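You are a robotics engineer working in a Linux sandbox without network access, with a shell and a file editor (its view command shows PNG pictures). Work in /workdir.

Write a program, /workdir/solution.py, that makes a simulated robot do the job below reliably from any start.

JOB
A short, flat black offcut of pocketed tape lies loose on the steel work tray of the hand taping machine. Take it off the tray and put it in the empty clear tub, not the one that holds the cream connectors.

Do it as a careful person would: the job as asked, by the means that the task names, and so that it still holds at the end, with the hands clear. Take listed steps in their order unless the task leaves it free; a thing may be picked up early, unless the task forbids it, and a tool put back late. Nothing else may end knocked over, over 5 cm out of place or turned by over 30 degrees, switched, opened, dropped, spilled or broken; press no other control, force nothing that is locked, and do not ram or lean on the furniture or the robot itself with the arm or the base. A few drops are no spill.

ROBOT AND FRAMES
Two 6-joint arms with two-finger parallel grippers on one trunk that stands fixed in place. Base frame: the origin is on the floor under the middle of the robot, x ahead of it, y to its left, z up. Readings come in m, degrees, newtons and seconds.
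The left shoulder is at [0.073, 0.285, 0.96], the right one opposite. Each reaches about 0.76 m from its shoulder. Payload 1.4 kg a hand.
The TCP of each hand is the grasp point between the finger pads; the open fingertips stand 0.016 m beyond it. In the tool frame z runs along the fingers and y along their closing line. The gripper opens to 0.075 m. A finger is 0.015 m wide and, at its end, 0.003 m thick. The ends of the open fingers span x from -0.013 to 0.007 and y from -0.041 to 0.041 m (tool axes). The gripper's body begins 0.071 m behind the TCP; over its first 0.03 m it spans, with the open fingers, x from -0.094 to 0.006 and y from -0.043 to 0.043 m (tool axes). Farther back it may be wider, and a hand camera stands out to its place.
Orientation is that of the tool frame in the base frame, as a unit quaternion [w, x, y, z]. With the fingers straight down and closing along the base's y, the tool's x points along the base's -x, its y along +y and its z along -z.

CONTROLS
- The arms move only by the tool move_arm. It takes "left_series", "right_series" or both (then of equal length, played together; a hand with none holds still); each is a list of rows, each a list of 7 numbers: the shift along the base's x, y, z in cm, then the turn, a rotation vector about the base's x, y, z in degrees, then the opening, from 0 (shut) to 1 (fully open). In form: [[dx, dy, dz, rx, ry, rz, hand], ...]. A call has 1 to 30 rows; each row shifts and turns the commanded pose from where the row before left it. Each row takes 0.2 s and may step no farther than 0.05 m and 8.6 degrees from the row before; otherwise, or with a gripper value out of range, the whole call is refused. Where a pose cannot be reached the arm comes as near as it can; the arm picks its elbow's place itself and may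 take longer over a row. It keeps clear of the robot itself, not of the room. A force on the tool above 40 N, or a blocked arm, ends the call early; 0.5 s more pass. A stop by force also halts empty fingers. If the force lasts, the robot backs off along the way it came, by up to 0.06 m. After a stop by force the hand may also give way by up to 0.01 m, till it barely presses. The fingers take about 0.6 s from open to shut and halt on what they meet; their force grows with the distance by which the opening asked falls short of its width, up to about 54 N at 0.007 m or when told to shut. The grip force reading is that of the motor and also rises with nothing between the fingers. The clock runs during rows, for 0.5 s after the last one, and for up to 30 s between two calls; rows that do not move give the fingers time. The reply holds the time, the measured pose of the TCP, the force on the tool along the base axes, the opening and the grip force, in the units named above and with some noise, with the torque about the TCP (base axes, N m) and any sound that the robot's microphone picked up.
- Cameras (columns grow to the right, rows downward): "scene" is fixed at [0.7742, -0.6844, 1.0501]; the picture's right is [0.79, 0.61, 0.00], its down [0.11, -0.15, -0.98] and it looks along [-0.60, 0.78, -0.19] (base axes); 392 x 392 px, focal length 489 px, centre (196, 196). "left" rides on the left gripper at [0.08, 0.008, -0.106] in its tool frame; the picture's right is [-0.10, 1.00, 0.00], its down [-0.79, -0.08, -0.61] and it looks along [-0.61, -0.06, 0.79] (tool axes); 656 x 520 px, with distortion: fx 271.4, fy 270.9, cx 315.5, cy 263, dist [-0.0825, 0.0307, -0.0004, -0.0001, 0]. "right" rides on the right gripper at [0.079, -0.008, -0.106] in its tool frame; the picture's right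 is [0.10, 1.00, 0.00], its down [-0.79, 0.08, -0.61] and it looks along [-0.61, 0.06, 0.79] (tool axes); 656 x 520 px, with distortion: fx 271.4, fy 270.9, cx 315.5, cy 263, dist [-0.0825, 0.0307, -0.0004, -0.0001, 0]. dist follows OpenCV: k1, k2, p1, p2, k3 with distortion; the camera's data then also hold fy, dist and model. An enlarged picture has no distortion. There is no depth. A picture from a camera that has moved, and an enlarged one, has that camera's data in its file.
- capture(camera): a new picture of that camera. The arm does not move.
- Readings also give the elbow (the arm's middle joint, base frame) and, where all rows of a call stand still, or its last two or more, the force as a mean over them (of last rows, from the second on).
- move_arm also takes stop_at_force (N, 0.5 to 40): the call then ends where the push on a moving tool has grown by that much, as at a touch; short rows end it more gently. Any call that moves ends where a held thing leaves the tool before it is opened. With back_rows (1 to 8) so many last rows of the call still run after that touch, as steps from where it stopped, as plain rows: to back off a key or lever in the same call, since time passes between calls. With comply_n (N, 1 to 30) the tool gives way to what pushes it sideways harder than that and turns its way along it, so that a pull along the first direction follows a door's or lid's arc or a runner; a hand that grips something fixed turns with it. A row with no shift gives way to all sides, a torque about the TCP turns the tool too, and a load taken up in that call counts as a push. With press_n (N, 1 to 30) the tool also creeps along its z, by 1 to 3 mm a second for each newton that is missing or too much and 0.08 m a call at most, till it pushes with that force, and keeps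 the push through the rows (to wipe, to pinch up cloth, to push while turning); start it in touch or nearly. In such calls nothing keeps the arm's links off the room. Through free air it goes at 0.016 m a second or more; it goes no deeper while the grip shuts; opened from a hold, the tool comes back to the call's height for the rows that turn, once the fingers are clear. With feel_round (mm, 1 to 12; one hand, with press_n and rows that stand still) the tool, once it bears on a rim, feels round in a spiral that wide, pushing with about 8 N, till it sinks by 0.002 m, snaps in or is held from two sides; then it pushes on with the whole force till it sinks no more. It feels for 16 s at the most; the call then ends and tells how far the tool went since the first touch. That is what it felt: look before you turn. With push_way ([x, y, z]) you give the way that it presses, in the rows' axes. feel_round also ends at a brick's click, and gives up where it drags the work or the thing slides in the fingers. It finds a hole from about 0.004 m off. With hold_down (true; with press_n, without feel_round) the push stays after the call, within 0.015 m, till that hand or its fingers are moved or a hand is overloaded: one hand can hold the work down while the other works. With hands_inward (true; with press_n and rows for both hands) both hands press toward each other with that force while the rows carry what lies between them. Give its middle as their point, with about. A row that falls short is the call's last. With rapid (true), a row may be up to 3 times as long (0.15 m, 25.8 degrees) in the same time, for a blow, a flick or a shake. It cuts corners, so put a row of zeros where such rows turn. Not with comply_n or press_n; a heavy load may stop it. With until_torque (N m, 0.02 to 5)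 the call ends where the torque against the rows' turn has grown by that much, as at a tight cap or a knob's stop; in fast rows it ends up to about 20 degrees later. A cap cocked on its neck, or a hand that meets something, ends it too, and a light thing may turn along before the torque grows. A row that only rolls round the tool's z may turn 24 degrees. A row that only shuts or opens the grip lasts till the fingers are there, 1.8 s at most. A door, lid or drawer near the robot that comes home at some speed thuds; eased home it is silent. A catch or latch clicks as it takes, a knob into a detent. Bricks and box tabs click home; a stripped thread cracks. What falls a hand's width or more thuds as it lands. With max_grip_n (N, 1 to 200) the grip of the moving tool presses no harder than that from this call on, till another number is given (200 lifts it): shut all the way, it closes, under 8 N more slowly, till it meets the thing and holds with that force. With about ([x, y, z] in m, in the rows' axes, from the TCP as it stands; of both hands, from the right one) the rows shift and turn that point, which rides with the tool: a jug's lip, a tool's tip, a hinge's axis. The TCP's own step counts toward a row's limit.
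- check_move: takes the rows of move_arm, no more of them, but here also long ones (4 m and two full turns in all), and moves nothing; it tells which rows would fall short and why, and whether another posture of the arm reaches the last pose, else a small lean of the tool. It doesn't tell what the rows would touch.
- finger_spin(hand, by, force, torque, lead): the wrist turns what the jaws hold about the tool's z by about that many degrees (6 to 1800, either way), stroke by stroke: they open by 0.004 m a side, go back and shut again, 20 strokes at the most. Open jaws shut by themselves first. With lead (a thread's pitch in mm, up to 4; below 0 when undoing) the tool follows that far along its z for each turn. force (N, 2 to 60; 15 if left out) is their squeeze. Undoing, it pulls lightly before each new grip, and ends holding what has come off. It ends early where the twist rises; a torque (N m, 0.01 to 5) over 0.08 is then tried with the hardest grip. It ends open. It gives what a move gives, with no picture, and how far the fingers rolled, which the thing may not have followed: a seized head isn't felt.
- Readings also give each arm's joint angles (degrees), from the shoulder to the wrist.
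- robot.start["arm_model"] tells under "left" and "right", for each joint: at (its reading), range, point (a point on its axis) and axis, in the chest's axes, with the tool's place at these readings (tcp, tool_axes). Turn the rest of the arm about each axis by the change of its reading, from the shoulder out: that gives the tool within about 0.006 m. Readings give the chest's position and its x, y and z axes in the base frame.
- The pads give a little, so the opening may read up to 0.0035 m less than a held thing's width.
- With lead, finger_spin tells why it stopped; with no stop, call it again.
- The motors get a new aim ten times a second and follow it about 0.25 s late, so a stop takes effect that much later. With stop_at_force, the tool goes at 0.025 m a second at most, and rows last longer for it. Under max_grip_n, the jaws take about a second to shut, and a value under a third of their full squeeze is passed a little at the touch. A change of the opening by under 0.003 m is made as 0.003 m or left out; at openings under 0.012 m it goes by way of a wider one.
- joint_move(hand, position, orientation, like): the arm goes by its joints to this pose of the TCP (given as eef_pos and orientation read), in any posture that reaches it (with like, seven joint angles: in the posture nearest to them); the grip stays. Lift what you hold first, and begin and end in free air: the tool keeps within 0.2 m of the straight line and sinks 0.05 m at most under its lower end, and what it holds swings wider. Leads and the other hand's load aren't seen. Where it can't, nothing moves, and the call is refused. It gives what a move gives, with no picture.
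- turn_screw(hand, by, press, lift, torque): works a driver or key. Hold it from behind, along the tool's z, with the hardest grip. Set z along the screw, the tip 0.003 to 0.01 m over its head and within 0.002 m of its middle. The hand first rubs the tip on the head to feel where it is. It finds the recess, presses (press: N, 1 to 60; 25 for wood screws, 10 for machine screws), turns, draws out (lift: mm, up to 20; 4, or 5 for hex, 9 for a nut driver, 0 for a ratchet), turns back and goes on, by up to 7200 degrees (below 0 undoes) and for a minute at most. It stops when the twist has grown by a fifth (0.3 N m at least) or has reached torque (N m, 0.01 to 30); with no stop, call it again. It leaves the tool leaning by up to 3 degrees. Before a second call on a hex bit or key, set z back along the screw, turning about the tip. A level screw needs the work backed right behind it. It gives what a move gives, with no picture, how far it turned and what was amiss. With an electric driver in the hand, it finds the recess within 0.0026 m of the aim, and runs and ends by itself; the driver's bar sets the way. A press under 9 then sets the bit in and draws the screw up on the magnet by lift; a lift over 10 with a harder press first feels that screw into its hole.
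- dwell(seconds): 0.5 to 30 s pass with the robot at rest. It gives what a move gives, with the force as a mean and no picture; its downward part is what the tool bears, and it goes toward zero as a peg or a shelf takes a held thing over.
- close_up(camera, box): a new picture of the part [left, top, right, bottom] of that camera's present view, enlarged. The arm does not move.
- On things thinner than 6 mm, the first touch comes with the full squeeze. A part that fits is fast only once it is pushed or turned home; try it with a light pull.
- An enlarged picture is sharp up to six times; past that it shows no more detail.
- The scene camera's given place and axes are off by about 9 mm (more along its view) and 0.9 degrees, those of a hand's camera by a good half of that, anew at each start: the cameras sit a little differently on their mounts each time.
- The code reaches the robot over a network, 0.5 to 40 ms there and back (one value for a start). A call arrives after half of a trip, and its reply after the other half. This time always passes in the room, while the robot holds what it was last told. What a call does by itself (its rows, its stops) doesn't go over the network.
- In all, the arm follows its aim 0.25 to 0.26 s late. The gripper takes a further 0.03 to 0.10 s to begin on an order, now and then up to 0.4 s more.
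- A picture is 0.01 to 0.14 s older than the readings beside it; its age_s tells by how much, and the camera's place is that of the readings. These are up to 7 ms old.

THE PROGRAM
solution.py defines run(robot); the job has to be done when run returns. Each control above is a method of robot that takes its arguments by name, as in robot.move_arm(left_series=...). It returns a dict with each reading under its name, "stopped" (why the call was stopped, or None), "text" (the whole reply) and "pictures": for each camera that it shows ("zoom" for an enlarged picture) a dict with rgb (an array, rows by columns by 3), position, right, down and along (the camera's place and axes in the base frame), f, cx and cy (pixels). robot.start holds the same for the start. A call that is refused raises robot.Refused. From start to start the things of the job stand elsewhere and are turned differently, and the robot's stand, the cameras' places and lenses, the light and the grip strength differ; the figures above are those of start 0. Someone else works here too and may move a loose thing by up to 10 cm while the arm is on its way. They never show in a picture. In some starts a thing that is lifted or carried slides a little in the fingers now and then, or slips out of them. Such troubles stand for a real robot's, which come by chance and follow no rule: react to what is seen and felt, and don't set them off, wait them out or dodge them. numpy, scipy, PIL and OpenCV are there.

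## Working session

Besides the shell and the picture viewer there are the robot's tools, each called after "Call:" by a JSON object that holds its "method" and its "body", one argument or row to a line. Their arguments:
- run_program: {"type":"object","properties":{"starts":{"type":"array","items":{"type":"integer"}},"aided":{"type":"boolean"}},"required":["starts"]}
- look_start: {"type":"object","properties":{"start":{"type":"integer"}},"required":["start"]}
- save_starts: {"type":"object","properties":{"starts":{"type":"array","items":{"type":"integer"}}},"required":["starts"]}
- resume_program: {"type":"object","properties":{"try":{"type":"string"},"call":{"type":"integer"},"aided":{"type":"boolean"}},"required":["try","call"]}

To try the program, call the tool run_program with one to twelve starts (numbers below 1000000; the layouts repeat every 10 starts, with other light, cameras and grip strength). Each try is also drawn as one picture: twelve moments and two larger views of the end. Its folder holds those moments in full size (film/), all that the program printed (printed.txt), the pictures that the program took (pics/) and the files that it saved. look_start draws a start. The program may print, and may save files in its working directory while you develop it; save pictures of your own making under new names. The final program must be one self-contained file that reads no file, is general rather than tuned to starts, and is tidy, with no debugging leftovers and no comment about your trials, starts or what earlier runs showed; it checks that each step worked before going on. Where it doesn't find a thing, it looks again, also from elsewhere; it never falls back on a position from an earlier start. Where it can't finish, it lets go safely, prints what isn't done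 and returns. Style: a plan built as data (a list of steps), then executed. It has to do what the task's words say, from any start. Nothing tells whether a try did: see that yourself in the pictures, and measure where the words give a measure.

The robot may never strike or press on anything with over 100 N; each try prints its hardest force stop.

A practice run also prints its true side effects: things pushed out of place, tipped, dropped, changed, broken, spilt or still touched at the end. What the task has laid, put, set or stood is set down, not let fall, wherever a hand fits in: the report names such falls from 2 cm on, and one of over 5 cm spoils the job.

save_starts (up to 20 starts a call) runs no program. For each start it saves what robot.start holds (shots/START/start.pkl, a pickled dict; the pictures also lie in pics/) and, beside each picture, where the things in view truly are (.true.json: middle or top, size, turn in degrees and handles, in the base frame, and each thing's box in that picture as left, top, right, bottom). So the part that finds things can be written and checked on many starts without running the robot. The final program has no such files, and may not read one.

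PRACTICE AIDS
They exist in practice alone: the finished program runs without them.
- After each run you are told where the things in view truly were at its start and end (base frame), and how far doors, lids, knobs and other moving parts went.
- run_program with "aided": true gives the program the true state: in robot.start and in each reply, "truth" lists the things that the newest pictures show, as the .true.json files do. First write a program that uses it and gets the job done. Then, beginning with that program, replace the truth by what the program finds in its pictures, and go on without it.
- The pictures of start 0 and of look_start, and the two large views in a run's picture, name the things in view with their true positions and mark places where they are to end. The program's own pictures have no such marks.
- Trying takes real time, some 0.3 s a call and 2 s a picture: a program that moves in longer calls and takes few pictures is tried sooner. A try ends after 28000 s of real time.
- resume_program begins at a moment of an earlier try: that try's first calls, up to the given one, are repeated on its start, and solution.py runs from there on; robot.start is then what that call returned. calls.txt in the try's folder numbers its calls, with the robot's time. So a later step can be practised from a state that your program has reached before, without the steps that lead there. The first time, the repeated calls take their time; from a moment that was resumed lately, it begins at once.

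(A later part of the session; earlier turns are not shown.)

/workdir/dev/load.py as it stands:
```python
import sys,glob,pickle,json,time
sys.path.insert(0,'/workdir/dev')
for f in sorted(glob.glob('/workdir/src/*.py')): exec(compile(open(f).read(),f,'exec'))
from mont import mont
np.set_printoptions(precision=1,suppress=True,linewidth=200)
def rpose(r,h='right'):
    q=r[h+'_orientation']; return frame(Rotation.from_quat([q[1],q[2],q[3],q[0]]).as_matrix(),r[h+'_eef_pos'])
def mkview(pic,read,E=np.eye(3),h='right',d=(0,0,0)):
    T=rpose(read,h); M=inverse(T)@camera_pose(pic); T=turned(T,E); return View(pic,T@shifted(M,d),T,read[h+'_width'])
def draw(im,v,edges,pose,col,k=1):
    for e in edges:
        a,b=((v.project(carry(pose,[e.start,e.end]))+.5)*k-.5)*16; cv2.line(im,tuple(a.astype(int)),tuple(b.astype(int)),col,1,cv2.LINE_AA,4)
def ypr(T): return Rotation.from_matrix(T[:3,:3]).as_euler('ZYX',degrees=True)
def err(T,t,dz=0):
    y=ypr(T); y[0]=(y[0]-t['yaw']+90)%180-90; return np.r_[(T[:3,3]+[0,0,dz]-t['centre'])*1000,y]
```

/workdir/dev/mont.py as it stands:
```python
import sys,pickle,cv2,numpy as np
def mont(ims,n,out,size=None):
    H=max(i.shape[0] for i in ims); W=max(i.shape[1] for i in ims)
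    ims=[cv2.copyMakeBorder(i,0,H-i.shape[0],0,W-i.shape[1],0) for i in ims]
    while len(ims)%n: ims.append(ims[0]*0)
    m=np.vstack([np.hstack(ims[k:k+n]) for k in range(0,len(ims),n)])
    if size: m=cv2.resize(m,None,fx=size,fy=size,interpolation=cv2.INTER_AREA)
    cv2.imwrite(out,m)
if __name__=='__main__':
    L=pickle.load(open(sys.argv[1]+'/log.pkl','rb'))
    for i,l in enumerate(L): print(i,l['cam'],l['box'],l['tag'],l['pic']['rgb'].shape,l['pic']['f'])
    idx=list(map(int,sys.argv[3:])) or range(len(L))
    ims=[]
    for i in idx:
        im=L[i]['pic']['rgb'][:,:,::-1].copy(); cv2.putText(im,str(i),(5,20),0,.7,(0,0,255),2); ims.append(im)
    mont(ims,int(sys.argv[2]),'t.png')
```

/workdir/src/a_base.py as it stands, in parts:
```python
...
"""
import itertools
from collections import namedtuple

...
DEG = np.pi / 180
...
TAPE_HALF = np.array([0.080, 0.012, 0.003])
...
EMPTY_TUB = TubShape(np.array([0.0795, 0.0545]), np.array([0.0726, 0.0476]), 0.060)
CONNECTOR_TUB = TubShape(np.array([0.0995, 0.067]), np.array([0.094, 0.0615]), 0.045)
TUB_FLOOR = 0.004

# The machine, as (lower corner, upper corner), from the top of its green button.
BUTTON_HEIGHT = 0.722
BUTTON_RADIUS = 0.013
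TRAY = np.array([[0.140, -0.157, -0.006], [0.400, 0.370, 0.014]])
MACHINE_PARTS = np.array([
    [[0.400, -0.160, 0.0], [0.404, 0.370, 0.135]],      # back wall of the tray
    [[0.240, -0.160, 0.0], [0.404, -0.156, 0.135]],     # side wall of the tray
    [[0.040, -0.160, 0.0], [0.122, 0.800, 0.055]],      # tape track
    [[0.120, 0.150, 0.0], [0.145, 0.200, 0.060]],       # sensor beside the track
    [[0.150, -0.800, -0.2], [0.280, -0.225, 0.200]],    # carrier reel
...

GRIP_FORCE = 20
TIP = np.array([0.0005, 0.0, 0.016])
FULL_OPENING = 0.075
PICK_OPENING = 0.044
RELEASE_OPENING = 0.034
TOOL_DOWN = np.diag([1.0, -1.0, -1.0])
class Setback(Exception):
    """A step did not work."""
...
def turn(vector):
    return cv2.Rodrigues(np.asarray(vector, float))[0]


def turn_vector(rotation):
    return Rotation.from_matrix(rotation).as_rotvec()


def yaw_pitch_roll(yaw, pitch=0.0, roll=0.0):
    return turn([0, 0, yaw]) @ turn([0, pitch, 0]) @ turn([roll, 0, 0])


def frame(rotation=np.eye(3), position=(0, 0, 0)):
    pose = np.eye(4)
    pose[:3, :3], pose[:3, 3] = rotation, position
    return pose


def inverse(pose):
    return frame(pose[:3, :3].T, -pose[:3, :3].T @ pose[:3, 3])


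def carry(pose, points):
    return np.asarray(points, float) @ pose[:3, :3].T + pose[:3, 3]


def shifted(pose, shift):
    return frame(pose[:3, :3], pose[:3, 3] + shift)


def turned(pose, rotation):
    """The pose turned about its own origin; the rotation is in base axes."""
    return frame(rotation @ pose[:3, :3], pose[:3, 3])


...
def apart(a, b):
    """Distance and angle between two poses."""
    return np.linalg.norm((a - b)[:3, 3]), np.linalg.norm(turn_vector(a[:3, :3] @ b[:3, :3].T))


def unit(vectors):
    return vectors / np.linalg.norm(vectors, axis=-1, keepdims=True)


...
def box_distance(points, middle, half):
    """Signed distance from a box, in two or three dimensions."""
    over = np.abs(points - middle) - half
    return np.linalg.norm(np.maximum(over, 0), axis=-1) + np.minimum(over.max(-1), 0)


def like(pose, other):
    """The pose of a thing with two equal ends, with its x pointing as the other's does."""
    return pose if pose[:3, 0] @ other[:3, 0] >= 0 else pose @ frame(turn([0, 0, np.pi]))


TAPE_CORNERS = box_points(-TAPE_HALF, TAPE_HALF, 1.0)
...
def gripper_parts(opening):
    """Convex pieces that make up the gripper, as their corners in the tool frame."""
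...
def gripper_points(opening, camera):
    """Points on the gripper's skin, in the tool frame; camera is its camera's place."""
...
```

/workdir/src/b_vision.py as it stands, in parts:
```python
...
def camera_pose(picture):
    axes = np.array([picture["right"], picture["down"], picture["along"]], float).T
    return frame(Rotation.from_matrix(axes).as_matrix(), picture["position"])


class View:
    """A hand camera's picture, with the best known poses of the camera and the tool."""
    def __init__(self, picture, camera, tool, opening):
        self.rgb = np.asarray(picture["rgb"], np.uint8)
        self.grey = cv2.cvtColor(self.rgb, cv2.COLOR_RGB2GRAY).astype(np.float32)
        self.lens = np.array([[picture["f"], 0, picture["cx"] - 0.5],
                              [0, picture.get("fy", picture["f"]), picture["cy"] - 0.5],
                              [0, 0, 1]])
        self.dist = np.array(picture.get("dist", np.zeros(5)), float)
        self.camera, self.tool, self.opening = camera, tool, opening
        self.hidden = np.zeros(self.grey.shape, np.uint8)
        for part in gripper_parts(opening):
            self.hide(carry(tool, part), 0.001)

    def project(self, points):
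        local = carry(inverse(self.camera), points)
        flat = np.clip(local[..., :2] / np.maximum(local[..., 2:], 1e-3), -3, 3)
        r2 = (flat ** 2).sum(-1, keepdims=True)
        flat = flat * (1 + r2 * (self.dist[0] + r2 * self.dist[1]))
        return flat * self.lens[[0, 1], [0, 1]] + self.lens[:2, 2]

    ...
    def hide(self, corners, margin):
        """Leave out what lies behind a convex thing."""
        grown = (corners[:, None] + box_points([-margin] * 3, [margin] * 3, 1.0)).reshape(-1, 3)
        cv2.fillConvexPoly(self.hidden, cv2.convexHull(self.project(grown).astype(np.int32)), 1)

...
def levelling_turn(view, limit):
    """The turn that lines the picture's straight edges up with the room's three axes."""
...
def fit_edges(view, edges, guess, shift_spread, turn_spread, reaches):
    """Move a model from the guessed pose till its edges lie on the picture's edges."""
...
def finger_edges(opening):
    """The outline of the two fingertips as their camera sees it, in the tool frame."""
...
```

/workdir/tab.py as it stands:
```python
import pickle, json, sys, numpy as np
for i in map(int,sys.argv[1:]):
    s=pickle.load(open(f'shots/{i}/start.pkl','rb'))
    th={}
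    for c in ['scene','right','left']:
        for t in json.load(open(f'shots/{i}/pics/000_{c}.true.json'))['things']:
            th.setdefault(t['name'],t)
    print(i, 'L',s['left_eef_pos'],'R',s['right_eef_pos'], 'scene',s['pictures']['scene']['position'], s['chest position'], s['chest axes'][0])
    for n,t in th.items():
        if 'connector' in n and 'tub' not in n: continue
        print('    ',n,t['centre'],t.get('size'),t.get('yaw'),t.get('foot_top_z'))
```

View /workdir/t.png

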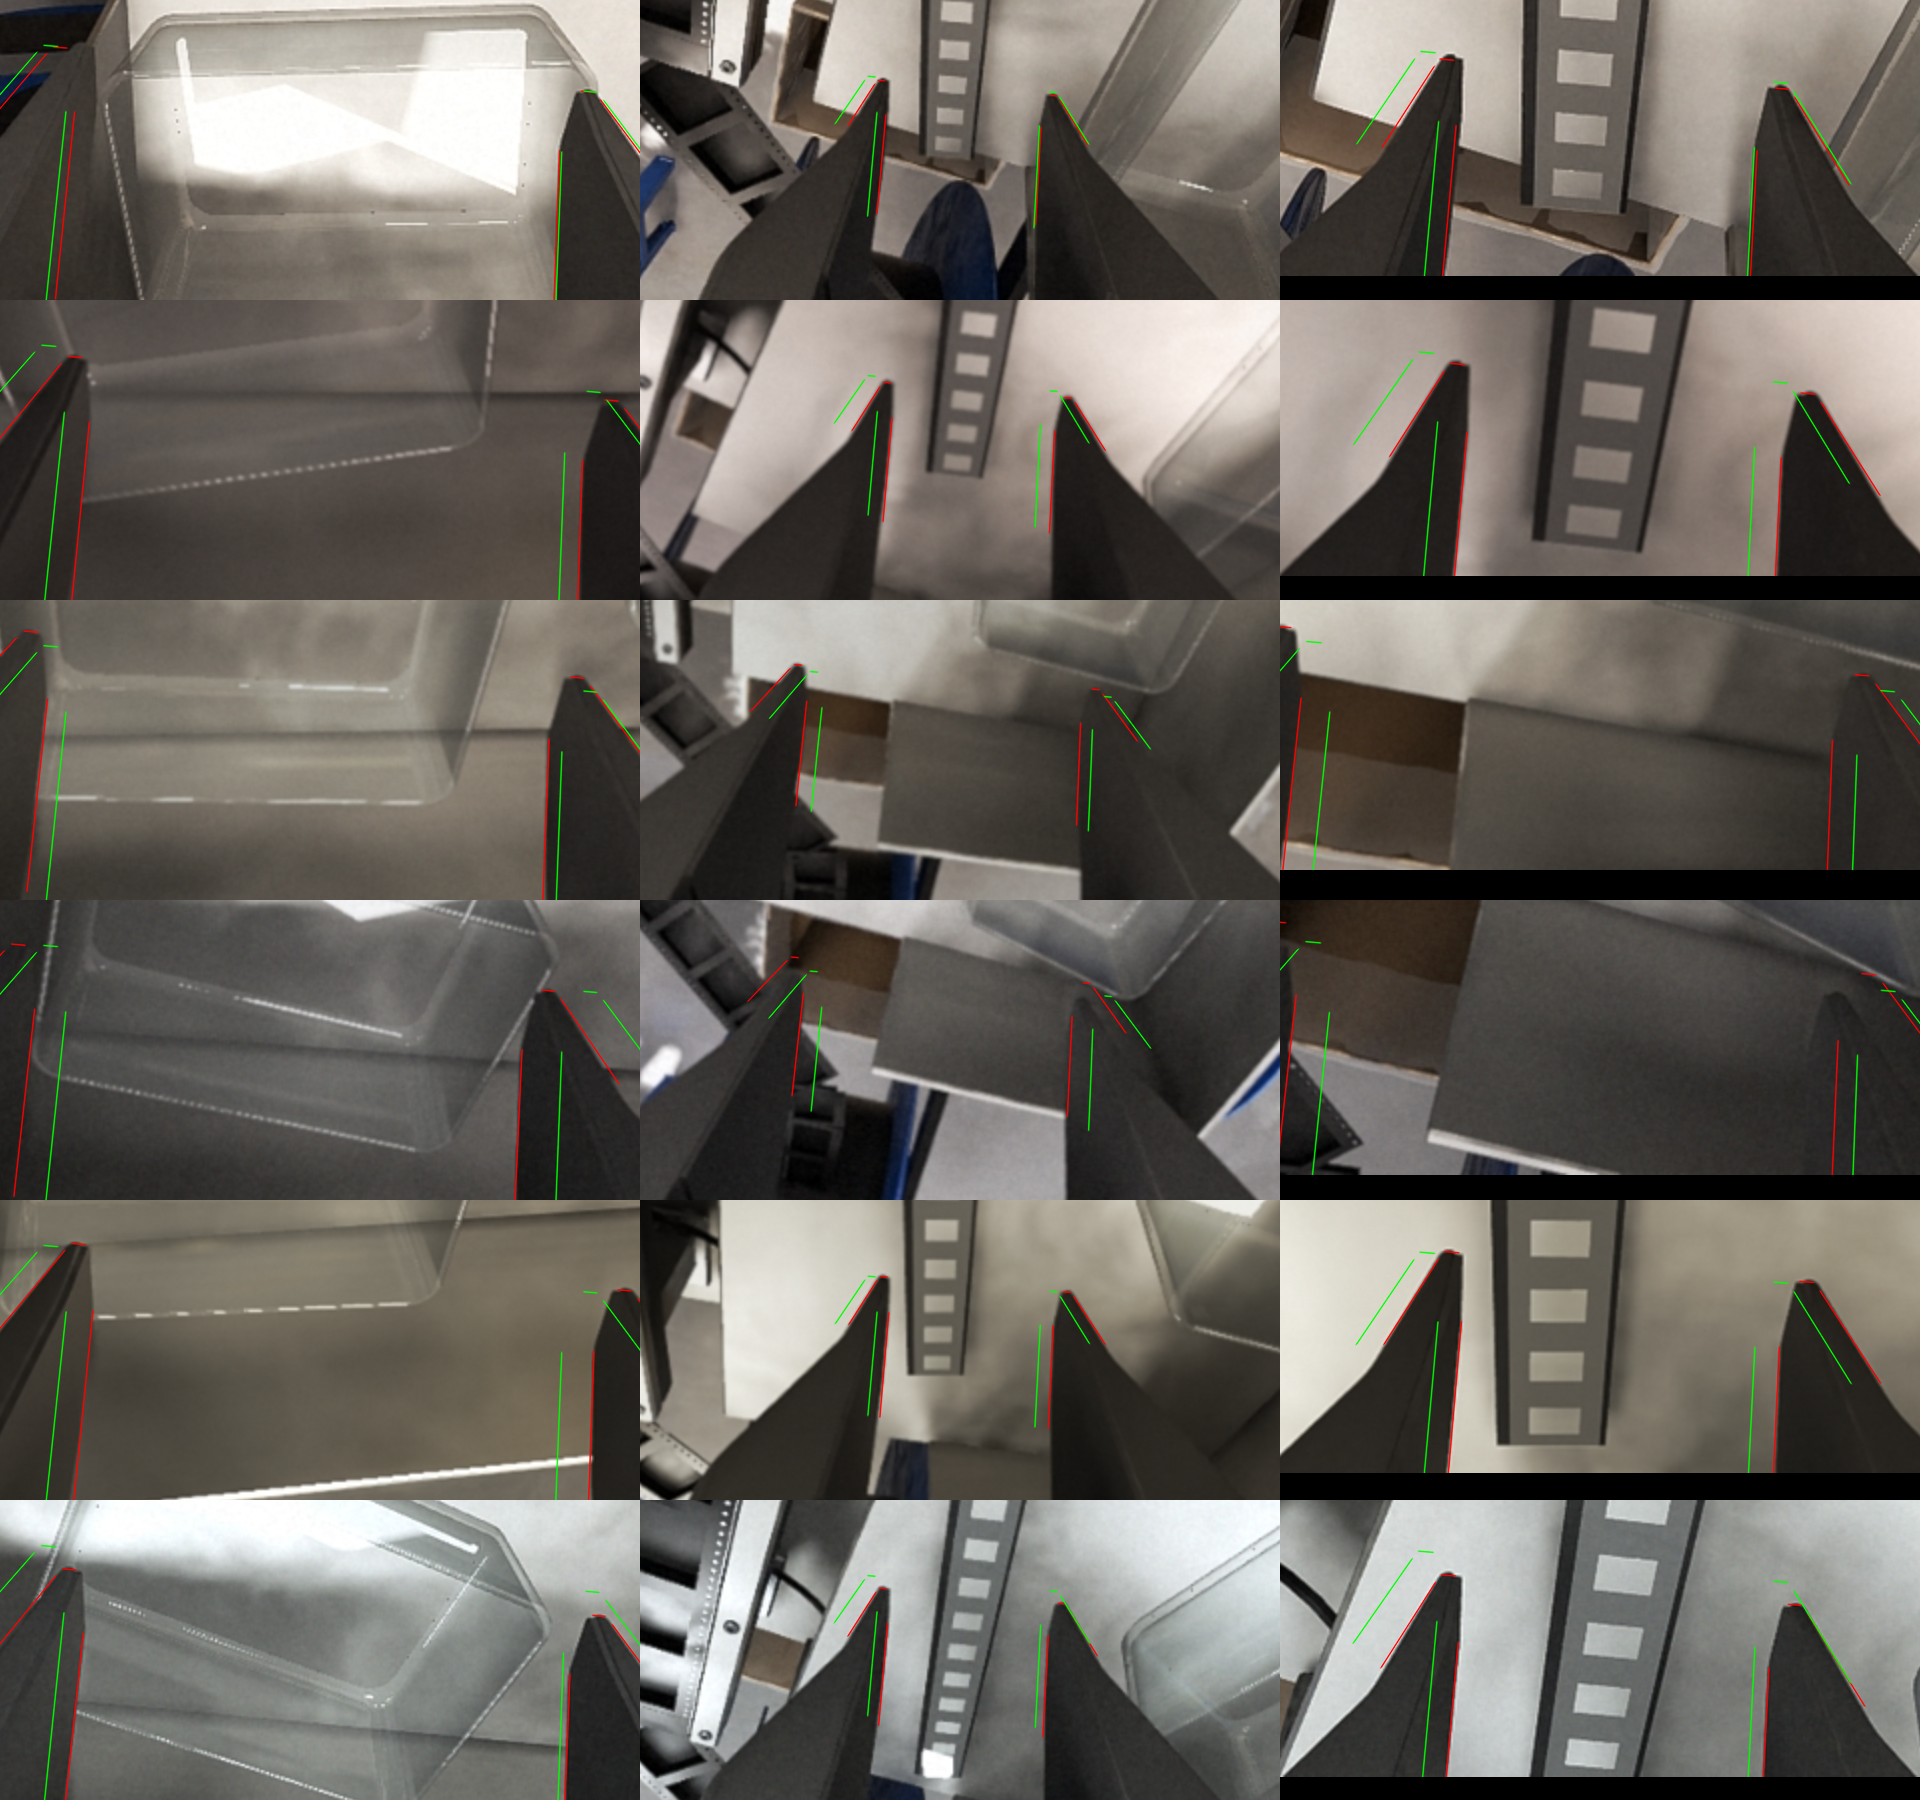

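```bash
cd /workdir && python3 - <<'EOF'
import pickle,numpy as np
s=pickle.load(open('shots/0/start.pkl','rb'))
for h in('left','right'):
    for k,v in s['arm_model'][h].items(): print(h,k,v)
print(s.keys())
L=pickle.load(open('runs/007_start0/log.pkl','rb'))
for i in (1,2): print({k:v for k,v in L[i]['pic'].items() if k!='rgb'})
EOF
python3 tab.py 0 1 2 3 4 5 6 7 8 9 | cut -c1-200
```

```text
left at [48.4, 25.73, 0.0, 70.87, 83.07, 89.59, 48.24]
left range [[-148.0, 173.0], [-88.0, 118.0], [0.0, 0.0], [2.0, 175.0], [-88.0, 88.0], [2.0, 178.0], [-118.0, 118.0]]
left point [[0.06, 0.3, -0.0409], [0.0733, 0.285, 0.0], [0.0733, 0.285, 0.0], [0.1494, 0.1993, 0.2378], [0.3155, 0.0122, 0.2693], [0.3421, -0.0177, 0.1955], [0.3158, 0.0116, 0.16]]
left axis [[0.0, 0.0, -1.0], [0.7478, 0.664, 0.0], [0.0, 0.0, 0.0], [0.7478, 0.664, 0.0], [0.7478, 0.664, 0.0], [0.664, -0.7478, 0.0058], [0.0015, 0.0091, 1.0]]
left slides [False, False, False, False, False, False, False]
left tcp [0.2716, 0.0105, 0.029]
left tool_axes [[-1.0, 0.0027, 0.0015], [0.0027, 1.0, -0.0091], [-0.0015, -0.0091, -1.0]]
right at [8.32, 2.61, 0.0, 100.04, 76.59, 89.52, 8.4]
right range [[-148.0, 173.0], [-88.0, 118.0], [0.0, 0.0], [2.0, 175.0], [-88.0, 88.0], [2.0, 178.0], [-118.0, 118.0]]
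right point [[0.06, -0.3, -0.0409], [0.0798, -0.2971, 0.0], [0.0798, -0.2971, 0.0], [0.0917, -0.2953, 0.2637], [0.3412, -0.2589, 0.2686], [0.3813, -0.253, 0.1951], [0.3426, -0.2584, 0.1593]]
right axis [[0.0, 0.0, 1.0], [-0.1446, 0.9895, 0.0], [0.0, 0.0, 0.0], [-0.1446, 0.9895, 0.0], [-0.1446, 0.9895, 0.0], [-0.9894, -0.1446, -0.0133], [0.0119, 0.0103, -0.9999]]
right slides [False, False, False, False, False, False, False]
right tcp [0.3002, -0.257, 0.0278]
right tool_axes [[-0.9999, 0.0015, -0.0119], [0.0014, 0.9999, 0.0103], [0.0119, 0.0103, -0.9999]]
dict_keys(['stopped', 'text', 't', 'left_eef_pos', 'left_orientation', 'left_force', 'left_ft_torque', 'left_width', 'left_finger_force', 'left_joint angles', 'left_elbow', 'right_eef_pos', 'right_orientation', 'right_force', 'right_ft_torque', 'right_width', 'right_finger_force', 'right_joint angles', 'right_elbow', 'chest position', 'chest axes', 'pictures', 'arm_model'])
{'position': array([ 0.2903, -0.1693,  1.0584]), 'right': array([-0.0942,  0.9955,  0.0052]), 'down': array([0.7842, 0.071 , 0.6164]), 'along': array([ 0.6134,  0.0622, -0.7874]), 'f': 271.4, 'cx': 315.5, 'cy': 263.0, 'fy': 270.9, 'dist': array([-0.0825,  0.0307, -0.0004, -0.0001,  0.    ]), 'model': 'radial', 'age_s': 0.115}
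{'position': array([ 0.2903, -0.1693,  1.0584]), 'right': array([-0.0942,  0.9955,  0.0052]), 'down': array([0.7842, 0.071 , 0.6164]), 'along': array([ 0.6134,  0.0622, -0.7874]), 'f': 496.3, 'cx': 299.4, 'cy': 392.9, 'age_s': 0.099}
0 L [0.2716, 0.0105, 0.989] R [0.3002, -0.2572, 0.9877] scene [ 0.7742 -0.6844  1.0501] [-0.0, 0.0001, 0.96] [1.0, -0.0002, 0.0]
     tape sample [0.38, -0.175, 0.739] [0.16, 0.024, 0.006] -73.0 [0.736, 0.742]
     near hand taper reject tub [0.492, -0.16, 0.766] [0.16, 0.11, 0.06] 96.0 [0.736, 0.796]
     near hand taper feed button [0.198, -0.09, 0.718] None None None
     connector feed tub [0.44, 0.105, 0.758] [0.2, 0.135, 0.045] -86.0 [0.736, 0.781]
1 L [0.2606, 0.0846, 0.9872] R [0.3505, -0.2484, 0.9874] scene [0.9437 0.3619 1.1368] [0.0001, -0.0001, 0.96] [1.0, -0.0002, 0.0]
     tape sample [0.427, -0.08, 0.739] [0.16, 0.024, 0.006] 103.0 [0.736, 0.742]
     near hand taper reject tub [0.573, -0.095, 0.766] [0.16, 0.11, 0.06] -98.0 [0.736, 0.796]
     near hand taper feed button [0.248, -0.04, 0.718] None None None
     connector feed tub [0.49, 0.18, 0.758] [0.2, 0.135, 0.045] -86.0 [0.736, 0.781]
     near hand taper carrier tape reel [0.454, -0.6, 0.75] None None None
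2 L [0.2972, 0.1519, 1.0108] R [0.3133, -0.1176, 0.9877] scene [ 0.62   -0.6332  1.1588] [-0.0001, -0.0, 0.9601] [1.0, -0.0002, 0.0]
     tape sample [0.445, -0.024, 0.739] [0.16, 0.024, 0.006] -64.0 [0.736, 0.742]
     near hand taper reject tub [0.58, 0.024, 0.766] [0.16, 0.11, 0.06] 101.0 [0.736, 0.796]
     near hand taper feed button [0.248, -0.04, 0.718] None None None
     connector feed tub [0.49, 0.249, 0.758] [0.2, 0.135, 0.045] -86.0 [0.736, 0.781]
3 L [0.2626, 0.0754, 1.009] R [0.3078, -0.1246, 0.9875] scene [0.0513 0.5904 1.0481] [-0.0, -0.0003, 0.96] [1.0, -0.0002, 0.0]
     tape sample [0.432, -0.013, 0.739] [0.16, 0.024, 0.006] 59.0 [0.736, 0.742]
     near hand taper reject tub [0.575, -0.046, 0.766] [0.16, 0.11, 0.06] -93.0 [0.736, 0.796]
     near hand taper feed button [0.248, -0.04, 0.718] None None None
     connector feed tub [0.49, 0.179, 0.758] [0.2, 0.135, 0.045] -86.0 [0.736, 0.781]
4 L [0.2663, 0.0642, 0.9878] R [0.3436, -0.266, 0.9875] scene [0.0186 0.8392 1.1998] [0.0, 0.0, 0.96] [1.0, -0.0002, 0.0]
     tape sample [0.45, -0.093, 0.739] [0.16, 0.024, 0.006] -90.0 [0.736, 0.742]
     near hand taper reject tub [0.567, -0.099, 0.766] [0.16, 0.11, 0.06] 104.0 [0.736, 0.796]
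     near hand taper feed button [0.248, -0.09, 0.718] None None None
     connector feed tub [0.49, 0.117, 0.758] [0.2, 0.135, 0.045] -86.0 [0.736, 0.781]
5 L [0.269, 0.0466, 0.9884] R [0.3285, -0.2192, 0.9879] scene [ 0.1774 -0.7018  1.1675] [-0.0001, 0.0001, 0.96] [1.0, -0.0002, 0.0]
     tape sample [0.464, -0.087, 0.739] [0.16, 0.024, 0.006] -105.0 [0.736, 0.742]
     near hand taper reject tub [0.579, -0.079, 0.766] [0.16, 0.11, 0.06] -101.0 [0.736, 0.796]
     near hand taper feed button [0.248, -0.04, 0.718] None None None
     connector feed tub [0.49, 0.174, 0.758] [0.2, 0.135, 0.045] -86.0 [0.736, 0.781]
6 L [0.2682, 0.0465, 0.9885] R [0.3156, -0.2353, 1.0094] scene [ 0.9739 -0.4445  1.1743] [-0.0, 0.0, 0.96] [1.0, -0.0002, 0.0]
     tape sample [0.429, -0.084, 0.739] [0.16, 0.024, 0.006] -63.0 [0.736, 0.742]
     near hand taper reject tub [0.556, -0.096, 0.766] [0.16, 0.11, 0.06] -80.0 [0.736, 0.796]
     near hand taper feed button [0.248, -0.09, 0.718] None None None
     connector feed tub [0.49, 0.122, 0.758] [0.2, 0.135, 0.045] -86.0 [0.736, 0.781]
7 L [0.3132, 0.1168, 0.9879] R [0.302, -0.1392, 0.9875] scene [ 0.0426 -0.6489  1.0775] [-0.0001, -0.0001, 0.9601] [1.0, -0.0002, 0.0]
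     tape sample [0.381, -0.021, 0.739] [0.16, 0.024, 0.006] -62.0 [0.736, 0.742]
     near hand taper reject tub [0.525, -0.048, 0.766] [0.16, 0.11, 0.06] -93.0 [0.736, 0.796]
     connector feed tub [0.44, 0.177, 0.758] [0.2, 0.135, 0.045] -86.0 [0.736, 0.781]
     near hand taper feed button [0.198, -0.09, 0.718] None None None
8 L [0.2583, 0.0894, 1.0169] R [0.2947, -0.1537, 1.0183] scene [ 1.0369 -0.2062  1.1936] [0.0, -0.0, 0.9601] [1.0, -0.0002, 0.0]
     tape sample [0.462, -0.065, 0.739] [0.16, 0.024, 0.006] -77.0 [0.736, 0.742]
     near hand taper reject tub [0.575, 0.023, 0.766] [0.16, 0.11, 0.06] -93.0 [0.736, 0.796]
     near hand taper feed button [0.248, -0.04, 0.718] None None None
     connector feed tub [0.49, 0.248, 0.758] [0.2, 0.135, 0.045] -86.0 [0.736, 0.781]
9 L [0.2658, 0.0578, 0.988] R [0.3184, -0.233, 0.9873] scene [ 0.9997 -0.2975  1.172 ] [-0.0001, 0.0001, 0.96] [1.0, -0.0002, 0.0]
     tape sample [0.371, -0.092, 0.739] [0.16, 0.024, 0.006] -72.0 [0.736, 0.742]
     near hand taper reject tub [0.516, -0.057, 0.766] [0.16, 0.11, 0.06] -108.0 [0.736, 0.796]
     near hand taper feed button [0.198, -0.09, 0.718] None None None
     connector feed tub [0.44, 0.202, 0.758] [0.2, 0.135, 0.045] -86.0 [0.736, 0.781]
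```

```bash
cd /workdir && cat > src/c_arm.py <<'EOF'


# ---------------------------------------------------------------- the robot

class Arm:
    """Kinematics of one arm, for many postures at once."""

    def __init__(self, start, side):
        model = start["arm_model"][side]
        chest = frame(np.array(start["chest axes"]).T, start["chest position"])
        self.moving = np.ptp(model["range"], axis=1) > 0
        self.home = np.radians(model["at"])[self.moving]
        self.low, self.high = np.radians(model["range"])[self.moving].T
        self.low[2] = 22 * DEG    # the elbow never goes straight
        self.points = carry(chest, model["point"])[self.moving]
        self.axes = unit(np.array(model["axis"])[self.moving] @ chest[:3, :3].T)
        tool_axes = Rotation.from_matrix(np.array(model["tool_axes"]).T).as_matrix()
        self.home_pose = chest @ frame(tool_axes, model["tcp"])
        self.twists = np.zeros((6, 4, 4))
        self.twists[:, :3, :3] = np.cross(np.eye(3), self.axes[:, None])
        self.twists[:, :3, 3] = np.cross(self.points, self.axes)

    def forward(self, angles):
        """The tool's poses, and how each joint shifts and turns them."""
        poses = np.tile(np.eye(4), (len(angles), 1, 1))
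        axes, points = [], []
        for axis, point, twist, angle in zip(self.axes, self.points, self.twists, (angles - self.home).T):
            axes.append(poses[:, :3, :3] @ axis)
            points.append(poses[:, :3, :3] @ point + poses[:, :3, 3])
            angle = angle[:, None, None]
            poses = poses @ (np.eye(4) + np.sin(angle) * twist + (1 - np.cos(angle)) * (twist @ twist))
        poses = poses @ self.home_pose
        shifts = np.cross(axes, poses[:, :3, 3] - points)
        return poses, np.concatenate([shifts, axes], -1).transpose(1, 2, 0)

    def solve(self, poses):
        """Joint angles for the poses, and the least angle left to a limit (below 0: out of reach)."""
        angles = np.tile(self.home, (len(poses), 1))
        scale = np.array([1, 1, 1, 0.2, 0.2, 0.2])[:, None]
        for _ in range(14):
            reached, effect = self.forward(angles)
            twist = turn_vector(poses[:, :3, :3] @ reached[:, :3, :3].transpose(0, 2, 1))
            miss = np.c_[(poses - reached)[:, :3, 3], twist][..., None] * scale
            effect = (effect * scale).transpose(0, 2, 1)
            step = np.linalg.solve(effect @ effect.transpose(0, 2, 1) + 2e-5 * np.eye(6), effect @ miss)[..., 0]
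            angles += step * np.minimum(1, 0.6 / (np.abs(step).max(1, keepdims=True) + 1e-9))
            angles[:, :5] = np.clip(angles[:, :5], self.low[:5] - 0.1, self.high[:5] + 0.1)
        angles[:, 5] = (angles[:, 5] + np.pi) % (2 * np.pi) - np.pi
        slack = np.minimum(angles - self.low, self.high - angles).min(1)
        return angles, np.where(np.abs(miss).max((1, 2)) < 0.001, slack, -1.0)


class Hand:
    """One arm with its gripper and camera. Its poses are the readings, set level by its pictures."""

    def __init__(self, robot, side):
        self.robot, self.side, self.arm = robot, side, Arm(robot.start, side)
        self.readings, self.asked_opening = robot.start, FULL_OPENING
        self.level, self.camera_shift, self.camera_score = np.eye(3), np.zeros(3), 0.5
        self.wide_picture = robot.start["pictures"][side]
        self.mount = inverse(self.pose) @ camera_pose(self.wide_picture)
        self.level = levelling_turn(self.view(self.wide_picture), 8 * DEG)

    @property
    def pose(self):
        w, x, y, z = self.readings[self.side + "_orientation"]
        return frame(self.level @ Rotation.from_quat([x, y, z, w]).as_matrix(),
                     self.readings[self.side + "_eef_pos"])

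    @property
    def opening(self):
        return self.readings[self.side + "_width"]

    @property
    def camera(self):
        """The camera's pose in the tool frame."""
        return shifted(self.mount, self.camera_shift)

    def skin(self, opening):
        return gripper_points(opening, self.camera[:3, 3])

    def solve(self, poses):
        poses = np.array(poses)
        poses[:, :3, :3] = self.level.T @ poses[:, :3, :3]
        return self.arm.solve(poses)

    def view(self, picture):
        return View(picture, self.pose @ self.camera, self.pose, self.opening)

    def look(self, points=None):
        """A new picture: the whole view, or enlarged round the points."""
        if points is None:
            return self.view(self.robot.capture(camera=self.side)["pictures"][self.side])
        wide = self.view(self.wide_picture)
        size = np.array(wide.grey.shape[::-1])
        pixels = np.clip(wide.project(points), 0, size)
        half = size / 2 * np.clip((np.ptp(pixels, axis=0) / size).max(), 0.3, 0.8)
        middle = np.clip((pixels.min(0) + pixels.max(0)) / 2, half, size - half)
        box = [int(value) for value in np.r_[middle - half, middle + half]]
        return self.view(self.robot.close_up(camera=self.side, box=box)["pictures"]["zoom"])

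    def locate_camera(self, view):
        """Correct the camera's place on the hand where the empty fingertips show clearly."""
        bare = copy.copy(view)
        bare.hidden = np.zeros_like(view.hidden)
        fit = fit_edges(bare, finger_edges(view.opening), view.tool, 0.004, 0.1 * DEG,
                        (0.006, 0.004, 0.002, 0.001, 0.0006))
        if fit.seen > 0.8 and fit.score > self.camera_score:
            self.camera_score = fit.score
            self.camera_shift = self.camera_shift - (inverse(view.tool) @ fit.pose)[:3, 3]
            view.place(self.pose @ self.camera)

    def send(self, rows, **options):
        rows = [[*map(float, row), self.asked_opening / FULL_OPENING] for row in rows]
        for first in range(0, len(rows), 30):
            self.readings = self.robot.move_arm(**{self.side + "_series": rows[first:first + 30]}, **options)
            if self.readings["stopped"]:
                raise Setback(f"the {self.side} arm was stopped: {self.readings['stopped']}")

    def follow(self, path, stride):
        """Go from the present pose through the path's poses, by stride in each row at most."""
        rows = []
        for a, b in zip([self.pose] + list(path), path):
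            shift, twist = (b - a)[:3, 3], self.level.T @ turn_vector(b[:3, :3] @ a[:3, :3].T)
            count = int(max(np.linalg.norm(shift), 0.25 * np.linalg.norm(twist)) / stride) + 1
            rows += [np.r_[shift * 100, twist / DEG] / count] * count
        self.send(rows + [np.zeros(6)])

    def reach(self, goal, tolerance, stride=0.008, tries=5):
        """Go straight to the goal, making up for the joints' lag; tells whether it got there."""
        for _ in range(tries):
            self.follow([goal], stride)
            distance, angle = apart(self.pose, goal)
            if max(distance, 0.1 * angle) < tolerance:
                return True
        return False

    def set_opening(self, opening):
        self.asked_opening = opening
        self.send(np.zeros((3, 6)), max_grip_n=GRIP_FORCE)

    def joint_path(self, goal):
        """The poses that the tool passes when the joints go evenly to the goal."""
        angles, slack = self.solve([self.pose, goal])
        if slack[1] < 0:
            raise Setback(f"the {self.side} arm cannot reach where it has to go")
        count = int(np.ptp(angles, axis=0).max() / (5 * DEG)) + 4
        poses = self.arm.forward(np.linspace(*angles, count))[0]
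        return np.array([turned(pose, self.level) for pose in poses])
EOF
cat > src/d_plan.py <<'EOF'


# ---------------------------------------------------------------- planning

class Room:
    """What stands round the tray."""

    def __init__(self, button):
        self.button = button
        self.tray = frame(position=button + np.r_[TRAY.mean(0)[:2], TRAY[1, 2]])
        self.tray_half = np.ptp(TRAY, axis=0)[:2] / 2
        self.tub = self.connector_tub = None

    def clearance(self, poses, points, with_tub=True):
        """For each pose, how near the points that ride with it come to the machine or a tub."""
        tubs = [(self.tub if with_tub else None, EMPTY_TUB), (self.connector_tub, CONNECTOR_TUB)]
        nearest = []
        for pose in poses:
            placed = carry(pose, points)
            gaps = [box_distance(placed - self.button, part.mean(0), np.ptp(part, axis=0) / 2)
                    for part in MACHINE_PARTS]
            for tub, shape in tubs:
                if tub is not None:
                    local = carry(inverse(tub), placed)
                    gaps.append(np.hypot(wall_distance(shape, local), np.maximum(local[:, 2] - shape.height, 0)))
            nearest.append(np.min(gaps))
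        return np.array(nearest)


def wall_distance(shape, points):
    """How far points in a tub's frame lie outside its wall, measured level."""
    share = np.clip(points[:, 2:] / shape.height, 0, 1)
    half = shape.floor + share * (shape.rim - shape.floor)
    return box_distance(points[:, :2], 0, half - TUB_ROUNDING) - TUB_ROUNDING


def tape_in_tub(corner, roll, stage):
    """The offcut's pose in the tub's frame, with its +x end toward the corner."""
    heading = np.arctan2(corner[1] * np.sin(stage.slant * DEG), corner[0] * np.cos(stage.slant * DEG))
    rotation = yaw_pitch_roll(heading, stage.slope * DEG, roll)
    corners = TAPE_CORNERS @ rotation.T
    level = corner * (EMPTY_TUB.floor - stage.gap - (corners[:, :2] * corner).max(0))
    return frame(rotation, np.r_[level, TUB_FLOOR + stage.height - corners[:, 2].min()])


def hold_at(end, offset, pitch):
    """The tool's pose in the offcut's frame, with the fingertips level with its underside."""
    tips = frame(yaw_pitch_roll(0, pitch) @ TOOL_DOWN, (offset, 0, 0.005 * abs(np.sin(pitch)) - TAPE_HALF[2]))
    return frame(turn([0, 0, end])) @ tips @ frame(position=-TIP)


def ease(hand, room, poses, opening, needed=-1.0):
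    """How much room the hand has at the poses: 1 is plenty, 0 is none."""
    joints = hand.solve(poses)[1].min() / (10 * DEG)
    return joints if joints <= needed else min(1, joints, room.clearance(poses, hand.skin(opening)).min() / 0.014)


def best_placing(hand, room, hold, needed=0.0):
    """For a hold on the offcut, the best (ease, corner of the tub, roll), or None."""
    choices = list(itertools.product(TUB_CORNERS, np.array([0, 8, -8, 16, -16, 24, -24, 32, -32]) * DEG))
    poses = np.array([[room.tub @ tape_in_tub(corner, roll, stage) @ hold for stage in LOWERING]
                      for corner, roll in choices])
    joints = hand.solve(poses.reshape(-1, 4, 4))[1].reshape(len(choices), -1).min(1) / (10 * DEG)
    skin, best = hand.skin(RELEASE_OPENING), None
    for (corner, roll), way, free in zip(choices, poses, np.minimum(joints, 1)):
        cost = 0.4 * abs(roll)
        if free - cost > needed:
            score = min(free, room.clearance(way[1::2], skin).min() / 0.014) - cost
            if score > needed:
                needed, best = score, (score, corner, roll)
    return best


def best_hold(hand, room, tape):
    """The hold with which the offcut is best taken from where it lies and laid in the tub."""
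    holds = [(0.3 * abs(pitch) + 5 * abs(offset), end, offset, pitch) for end, offset, pitch in itertools.product(
        (0, np.pi), (0, 0.012, -0.012, 0.024, -0.024), np.array([0, -8, -16, -24, 8, 16]) * DEG)]
    best, needed = None, -0.2
    for cost, end, offset, pitch in sorted(holds):
        if 1 - cost <= needed:
            break
        grasp = tape @ hold_at(end, offset, pitch)
        taking = ease(hand, room, [grasp, shifted(grasp, (0, 0, HOVER))], PICK_OPENING, 0)
        if taking > max(0.1, needed + cost):
            placing = best_placing(hand, room, hold_at(0, offset, pitch), needed + cost)
            if placing:
                best, needed = (end, offset, pitch), min(taking, placing[0]) - cost
    if best is None:
        raise Setback("no hold on the offcut leaves the hand enough room")
    return hold_at(*best)
EOF
python3 - <<'EOF'
import re
p='/workdir/src/a_base.py'; s=open(p).read()
s=s.replace("import itertools\n","import copy\nimport itertools\n")
s=s.replace("TUB_FLOOR = 0.004\n","""TUB_FLOOR = 0.004
TUB_ROUNDING = 0.008
TUB_CORNERS = np.array([(1, 1), (-1, 1), (-1, -1), (1, -1)])

# The offcut's way into the tub: its slant to the long side and its slope, in
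# degrees, and its low end's gap to the corner and height over the floor.
Stage = namedtuple("Stage", "slant slope gap height")
LOWERING = [Stage(27, 26, 0.008, 0.070), Stage(27, 26, 0.008, 0.008),
            Stage(29, 23, 0.000, 0.001), Stage(29, 15, -0.001, 0.000)]
""")
s=s.replace("GRIP_FORCE = 20\n","GRIP_FORCE = 20\nHOVER = 0.06\n")
open(p,'w').write(s)
p='/workdir/src/b_vision.py'; s=open(p).read()
s=s.replace("""        self.camera, self.tool, self.opening = camera, tool, opening
        self.hidden = np.zeros(self.grey.shape, np.uint8)
        for part in gripper_parts(opening):
            self.hide(carry(tool, part), 0.001)
""","""        self.tool, self.opening = tool, opening
        self.place(camera)

    def place(self, camera):
        self.camera, self.hidden = camera, np.zeros(self.grey.shape, np.uint8)
        for part in gripper_parts(self.opening):
            self.hide(carry(self.tool, part), 0.001)
""")
open(p,'w').write(s)
EOF
cat > dev/t4.py <<'EOF'
exec(open('/workdir/dev/load.py').read())
class R: pass
def things(i):
    th={}
    for c in ['scene','right','left']:
        for t in json.load(open(f'shots/{i}/pics/000_{c}.true.json'))['things']: th.setdefault(t['name'],t)
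    return th
def tp(t,z=None):
    c=list(t['centre']); c[2]=z or c[2]; return frame(turn([0,0,t['yaw']*DEG]),c)
if __name__=='__main__':
  for i in range(10):
    r=R(); r.start=pickle.load(open(f'shots/{i}/start.pkl','rb')); th=things(i)
    for side in ('right','left'):
        h=Hand(r,side); room=Room(np.array(th['near hand taper feed button']['handles'][0])); room.tub=tp(th['near hand taper reject tub'],.736); room.connector_tub=tp(th['connector feed tub'],.736)
        tape=tp(th['tape sample']); t0=time.time()
        try: H=best_hold(h,room,tape)
        except Setback as e: print(i,side,e); continue
        g=tape@H; t1=time.time()
        tt=like(tape,g); hold=inverse(tt)@g; sc,corner,roll=best_placing(h,room,hold)
        way=[room.tub@tape_in_tub(corner,roll,s)@hold for s in LOWERING]
        print(i,side,'%.1fs'%(t1-t0),'hold',hold[:3,3]*1000,ypr(hold)[1].round(),'graspyaw',(ypr(g)[0]%360-180).round(),'place %.2f'%sc,'yaw',(ypr(way[-1])[0]%360-180).round(),'roll',roll/DEG,'slack',h.solve([g]+way)[1]/DEG,'clear',room.clearance([g],h.skin(PICK_OPENING))*1000,room.clearance(way,h.skin(RELEASE_OPENING))*1000)
EOF
python3 dev/t4.py
```

```text
0 right 0.6s hold [ 1.7  0.  13.6] 8.0 graspyaw 107.0 place 0.94 yaw -54.0 roll 8.0 slack [33.4 25.7 35.3 37.8 39.7] clear [10.3] [56.8 25.1 22.1 16.5]
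0 left 0.3s hold [27.9  0.  13.9] 16.0 graspyaw -73.0 place 0.27 yaw -52.0 roll 8.0 slack [13.8 32.3 37.6 37.9 11.9] clear [11.] [48.6 11.8  4.4  4.5]
1 right 2.1s hold [-24.5  -0.   13. ] 0.0 graspyaw -77.0 place 0.55 yaw 53.0 roll 24.0 slack [20.1 39.4 46.2 44.4 25.7] clear [8.] [42.7 25.2 19.5 10.1]
1 left 0.5s hold [-20.1  -0.   13.9] 16.0 graspyaw -77.0 place 0.16 yaw -134.0 roll -24.0 slack [18.3  4.  17.6 10.7  7.3] clear [19.6] [26.3 13.4  4.2  4.5]
2 right 2.1s hold [-20.1   0.   13.9] 16.0 graspyaw 116.0 place 0.94 yaw 75.0 roll 8.0 slack [41.1 27.  34.2 34.2 12.3] clear [20.7] [39.8 22.1 21.7 16.6]
2 left 0.4s hold [ 3.9 -0.  13.9] 16.0 graspyaw -64.0 place 0.89 yaw -113.0 roll -16.0 slack [46.3 27.2 34.3 30.2 28.9] clear [29.1] [31.  24.1 20.9 14.5]
3 right 0.7s hold [-20.1   0.   13.9] 16.0 graspyaw 59.0 place 0.94 yaw 61.0 roll 8.0 slack [50.9 44.5 50.2 50.1 35. ] clear [20.9] [39.4 20.1 17.9 16.6]
3 left 1.3s hold [-8.1  0.  13.9] 16.0 graspyaw 59.0 place 0.69 yaw -67.0 roll -8.0 slack [21.6 26.8 33.7 33.7  7.6] clear [23.5] [45.2 24.7 14.6 10.5]
4 right 0.7s hold [-24.5   0.   13. ] 0.0 graspyaw -90.0 place 0.89 yaw 75.0 roll 16.0 slack [ 9.1 37.  44.9 44.4 31.8] clear [17.2] [54.3 22.6 24.7 14.5]
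4 left 0.2s hold [27.9  0.  13.9] 16.0 graspyaw -90.0 place 0.01 yaw -50.0 roll -8.0 slack [15.1 31.5 36.8 35.7  6.6] clear [1.8] [46.   3.1  0.3  0.9]
5 right 0.8s hold [-22.3   0.   13.6] 8.0 graspyaw 75.0 place 0.75 yaw -74.0 roll -16.0 slack [46.5 22.9 22.9 24.7 25.8] clear [9.4] [41.9 23.7 20.8 12.1]
5 left no hold on the offcut leaves the hand enough room
6 right 1.1s hold [-20.1   0.   13.9] 16.0 graspyaw -63.0 place 0.94 yaw -54.0 roll -8.0 slack [26.8 33.4 41.3 43.5 39.8] clear [12.] [56.2 22.1 21.7 16.6]
6 left 0.3s hold [15.9  0.  13.9] 16.0 graspyaw -63.0 place 0.69 yaw -114.0 roll -16.0 slack [38.8 20.7 27.7 21.9  8. ] clear [11.] [47.6 15.5 10.6 12.1]
7 right 1.0s hold [-10.3   0.   13.6] 8.0 graspyaw -62.0 place 0.94 yaw -65.0 roll -8.0 slack [21.1 12.3 23.5 25.7 28.1] clear [12.5] [44.5 25.4 18.7 14.9]
7 left 0.6s hold [-10.3   0.   13.6] 8.0 graspyaw -62.0 place 0.94 yaw -65.0 roll -8.0 slack [47.5 37.2 43.8 42.9 22.2] clear [12.5] [44.5 25.4 18.7 14.9]
8 right 1.6s hold [-8.1 -0.  13.9] 16.0 graspyaw -77.0 place 0.69 yaw 61.0 roll 8.0 slack [14.7 30.7 37.3 37.  13.1] clear [11.5] [44.1 24.7 14.6 10.5]
8 left 0.3s hold [ 3.9  0.  13.9] 16.0 graspyaw -77.0 place 0.73 yaw -64.0 roll 0.0 slack [23.6 38.8 44.4 45.1 29.7] clear [12.] [47.2 19.1 12.3 10.3]
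9 right 0.1s hold [-0.5  0.  13. ] 0.0 graspyaw -72.0 place 1.00 yaw 101.0 roll 0.0 slack [16.3 20.8 32.8 30.8 25.5] clear [13.5] [54.3 25.4 19.7 16.7]
9 left 0.3s hold [-10.3   0.   13.6] 8.0 graspyaw -72.0 place 0.94 yaw -80.0 roll -8.0 slack [20.6 33.  40.4 40.2 22. ] clear [14.8] [57.8 25.4 18.7 14.9]
```

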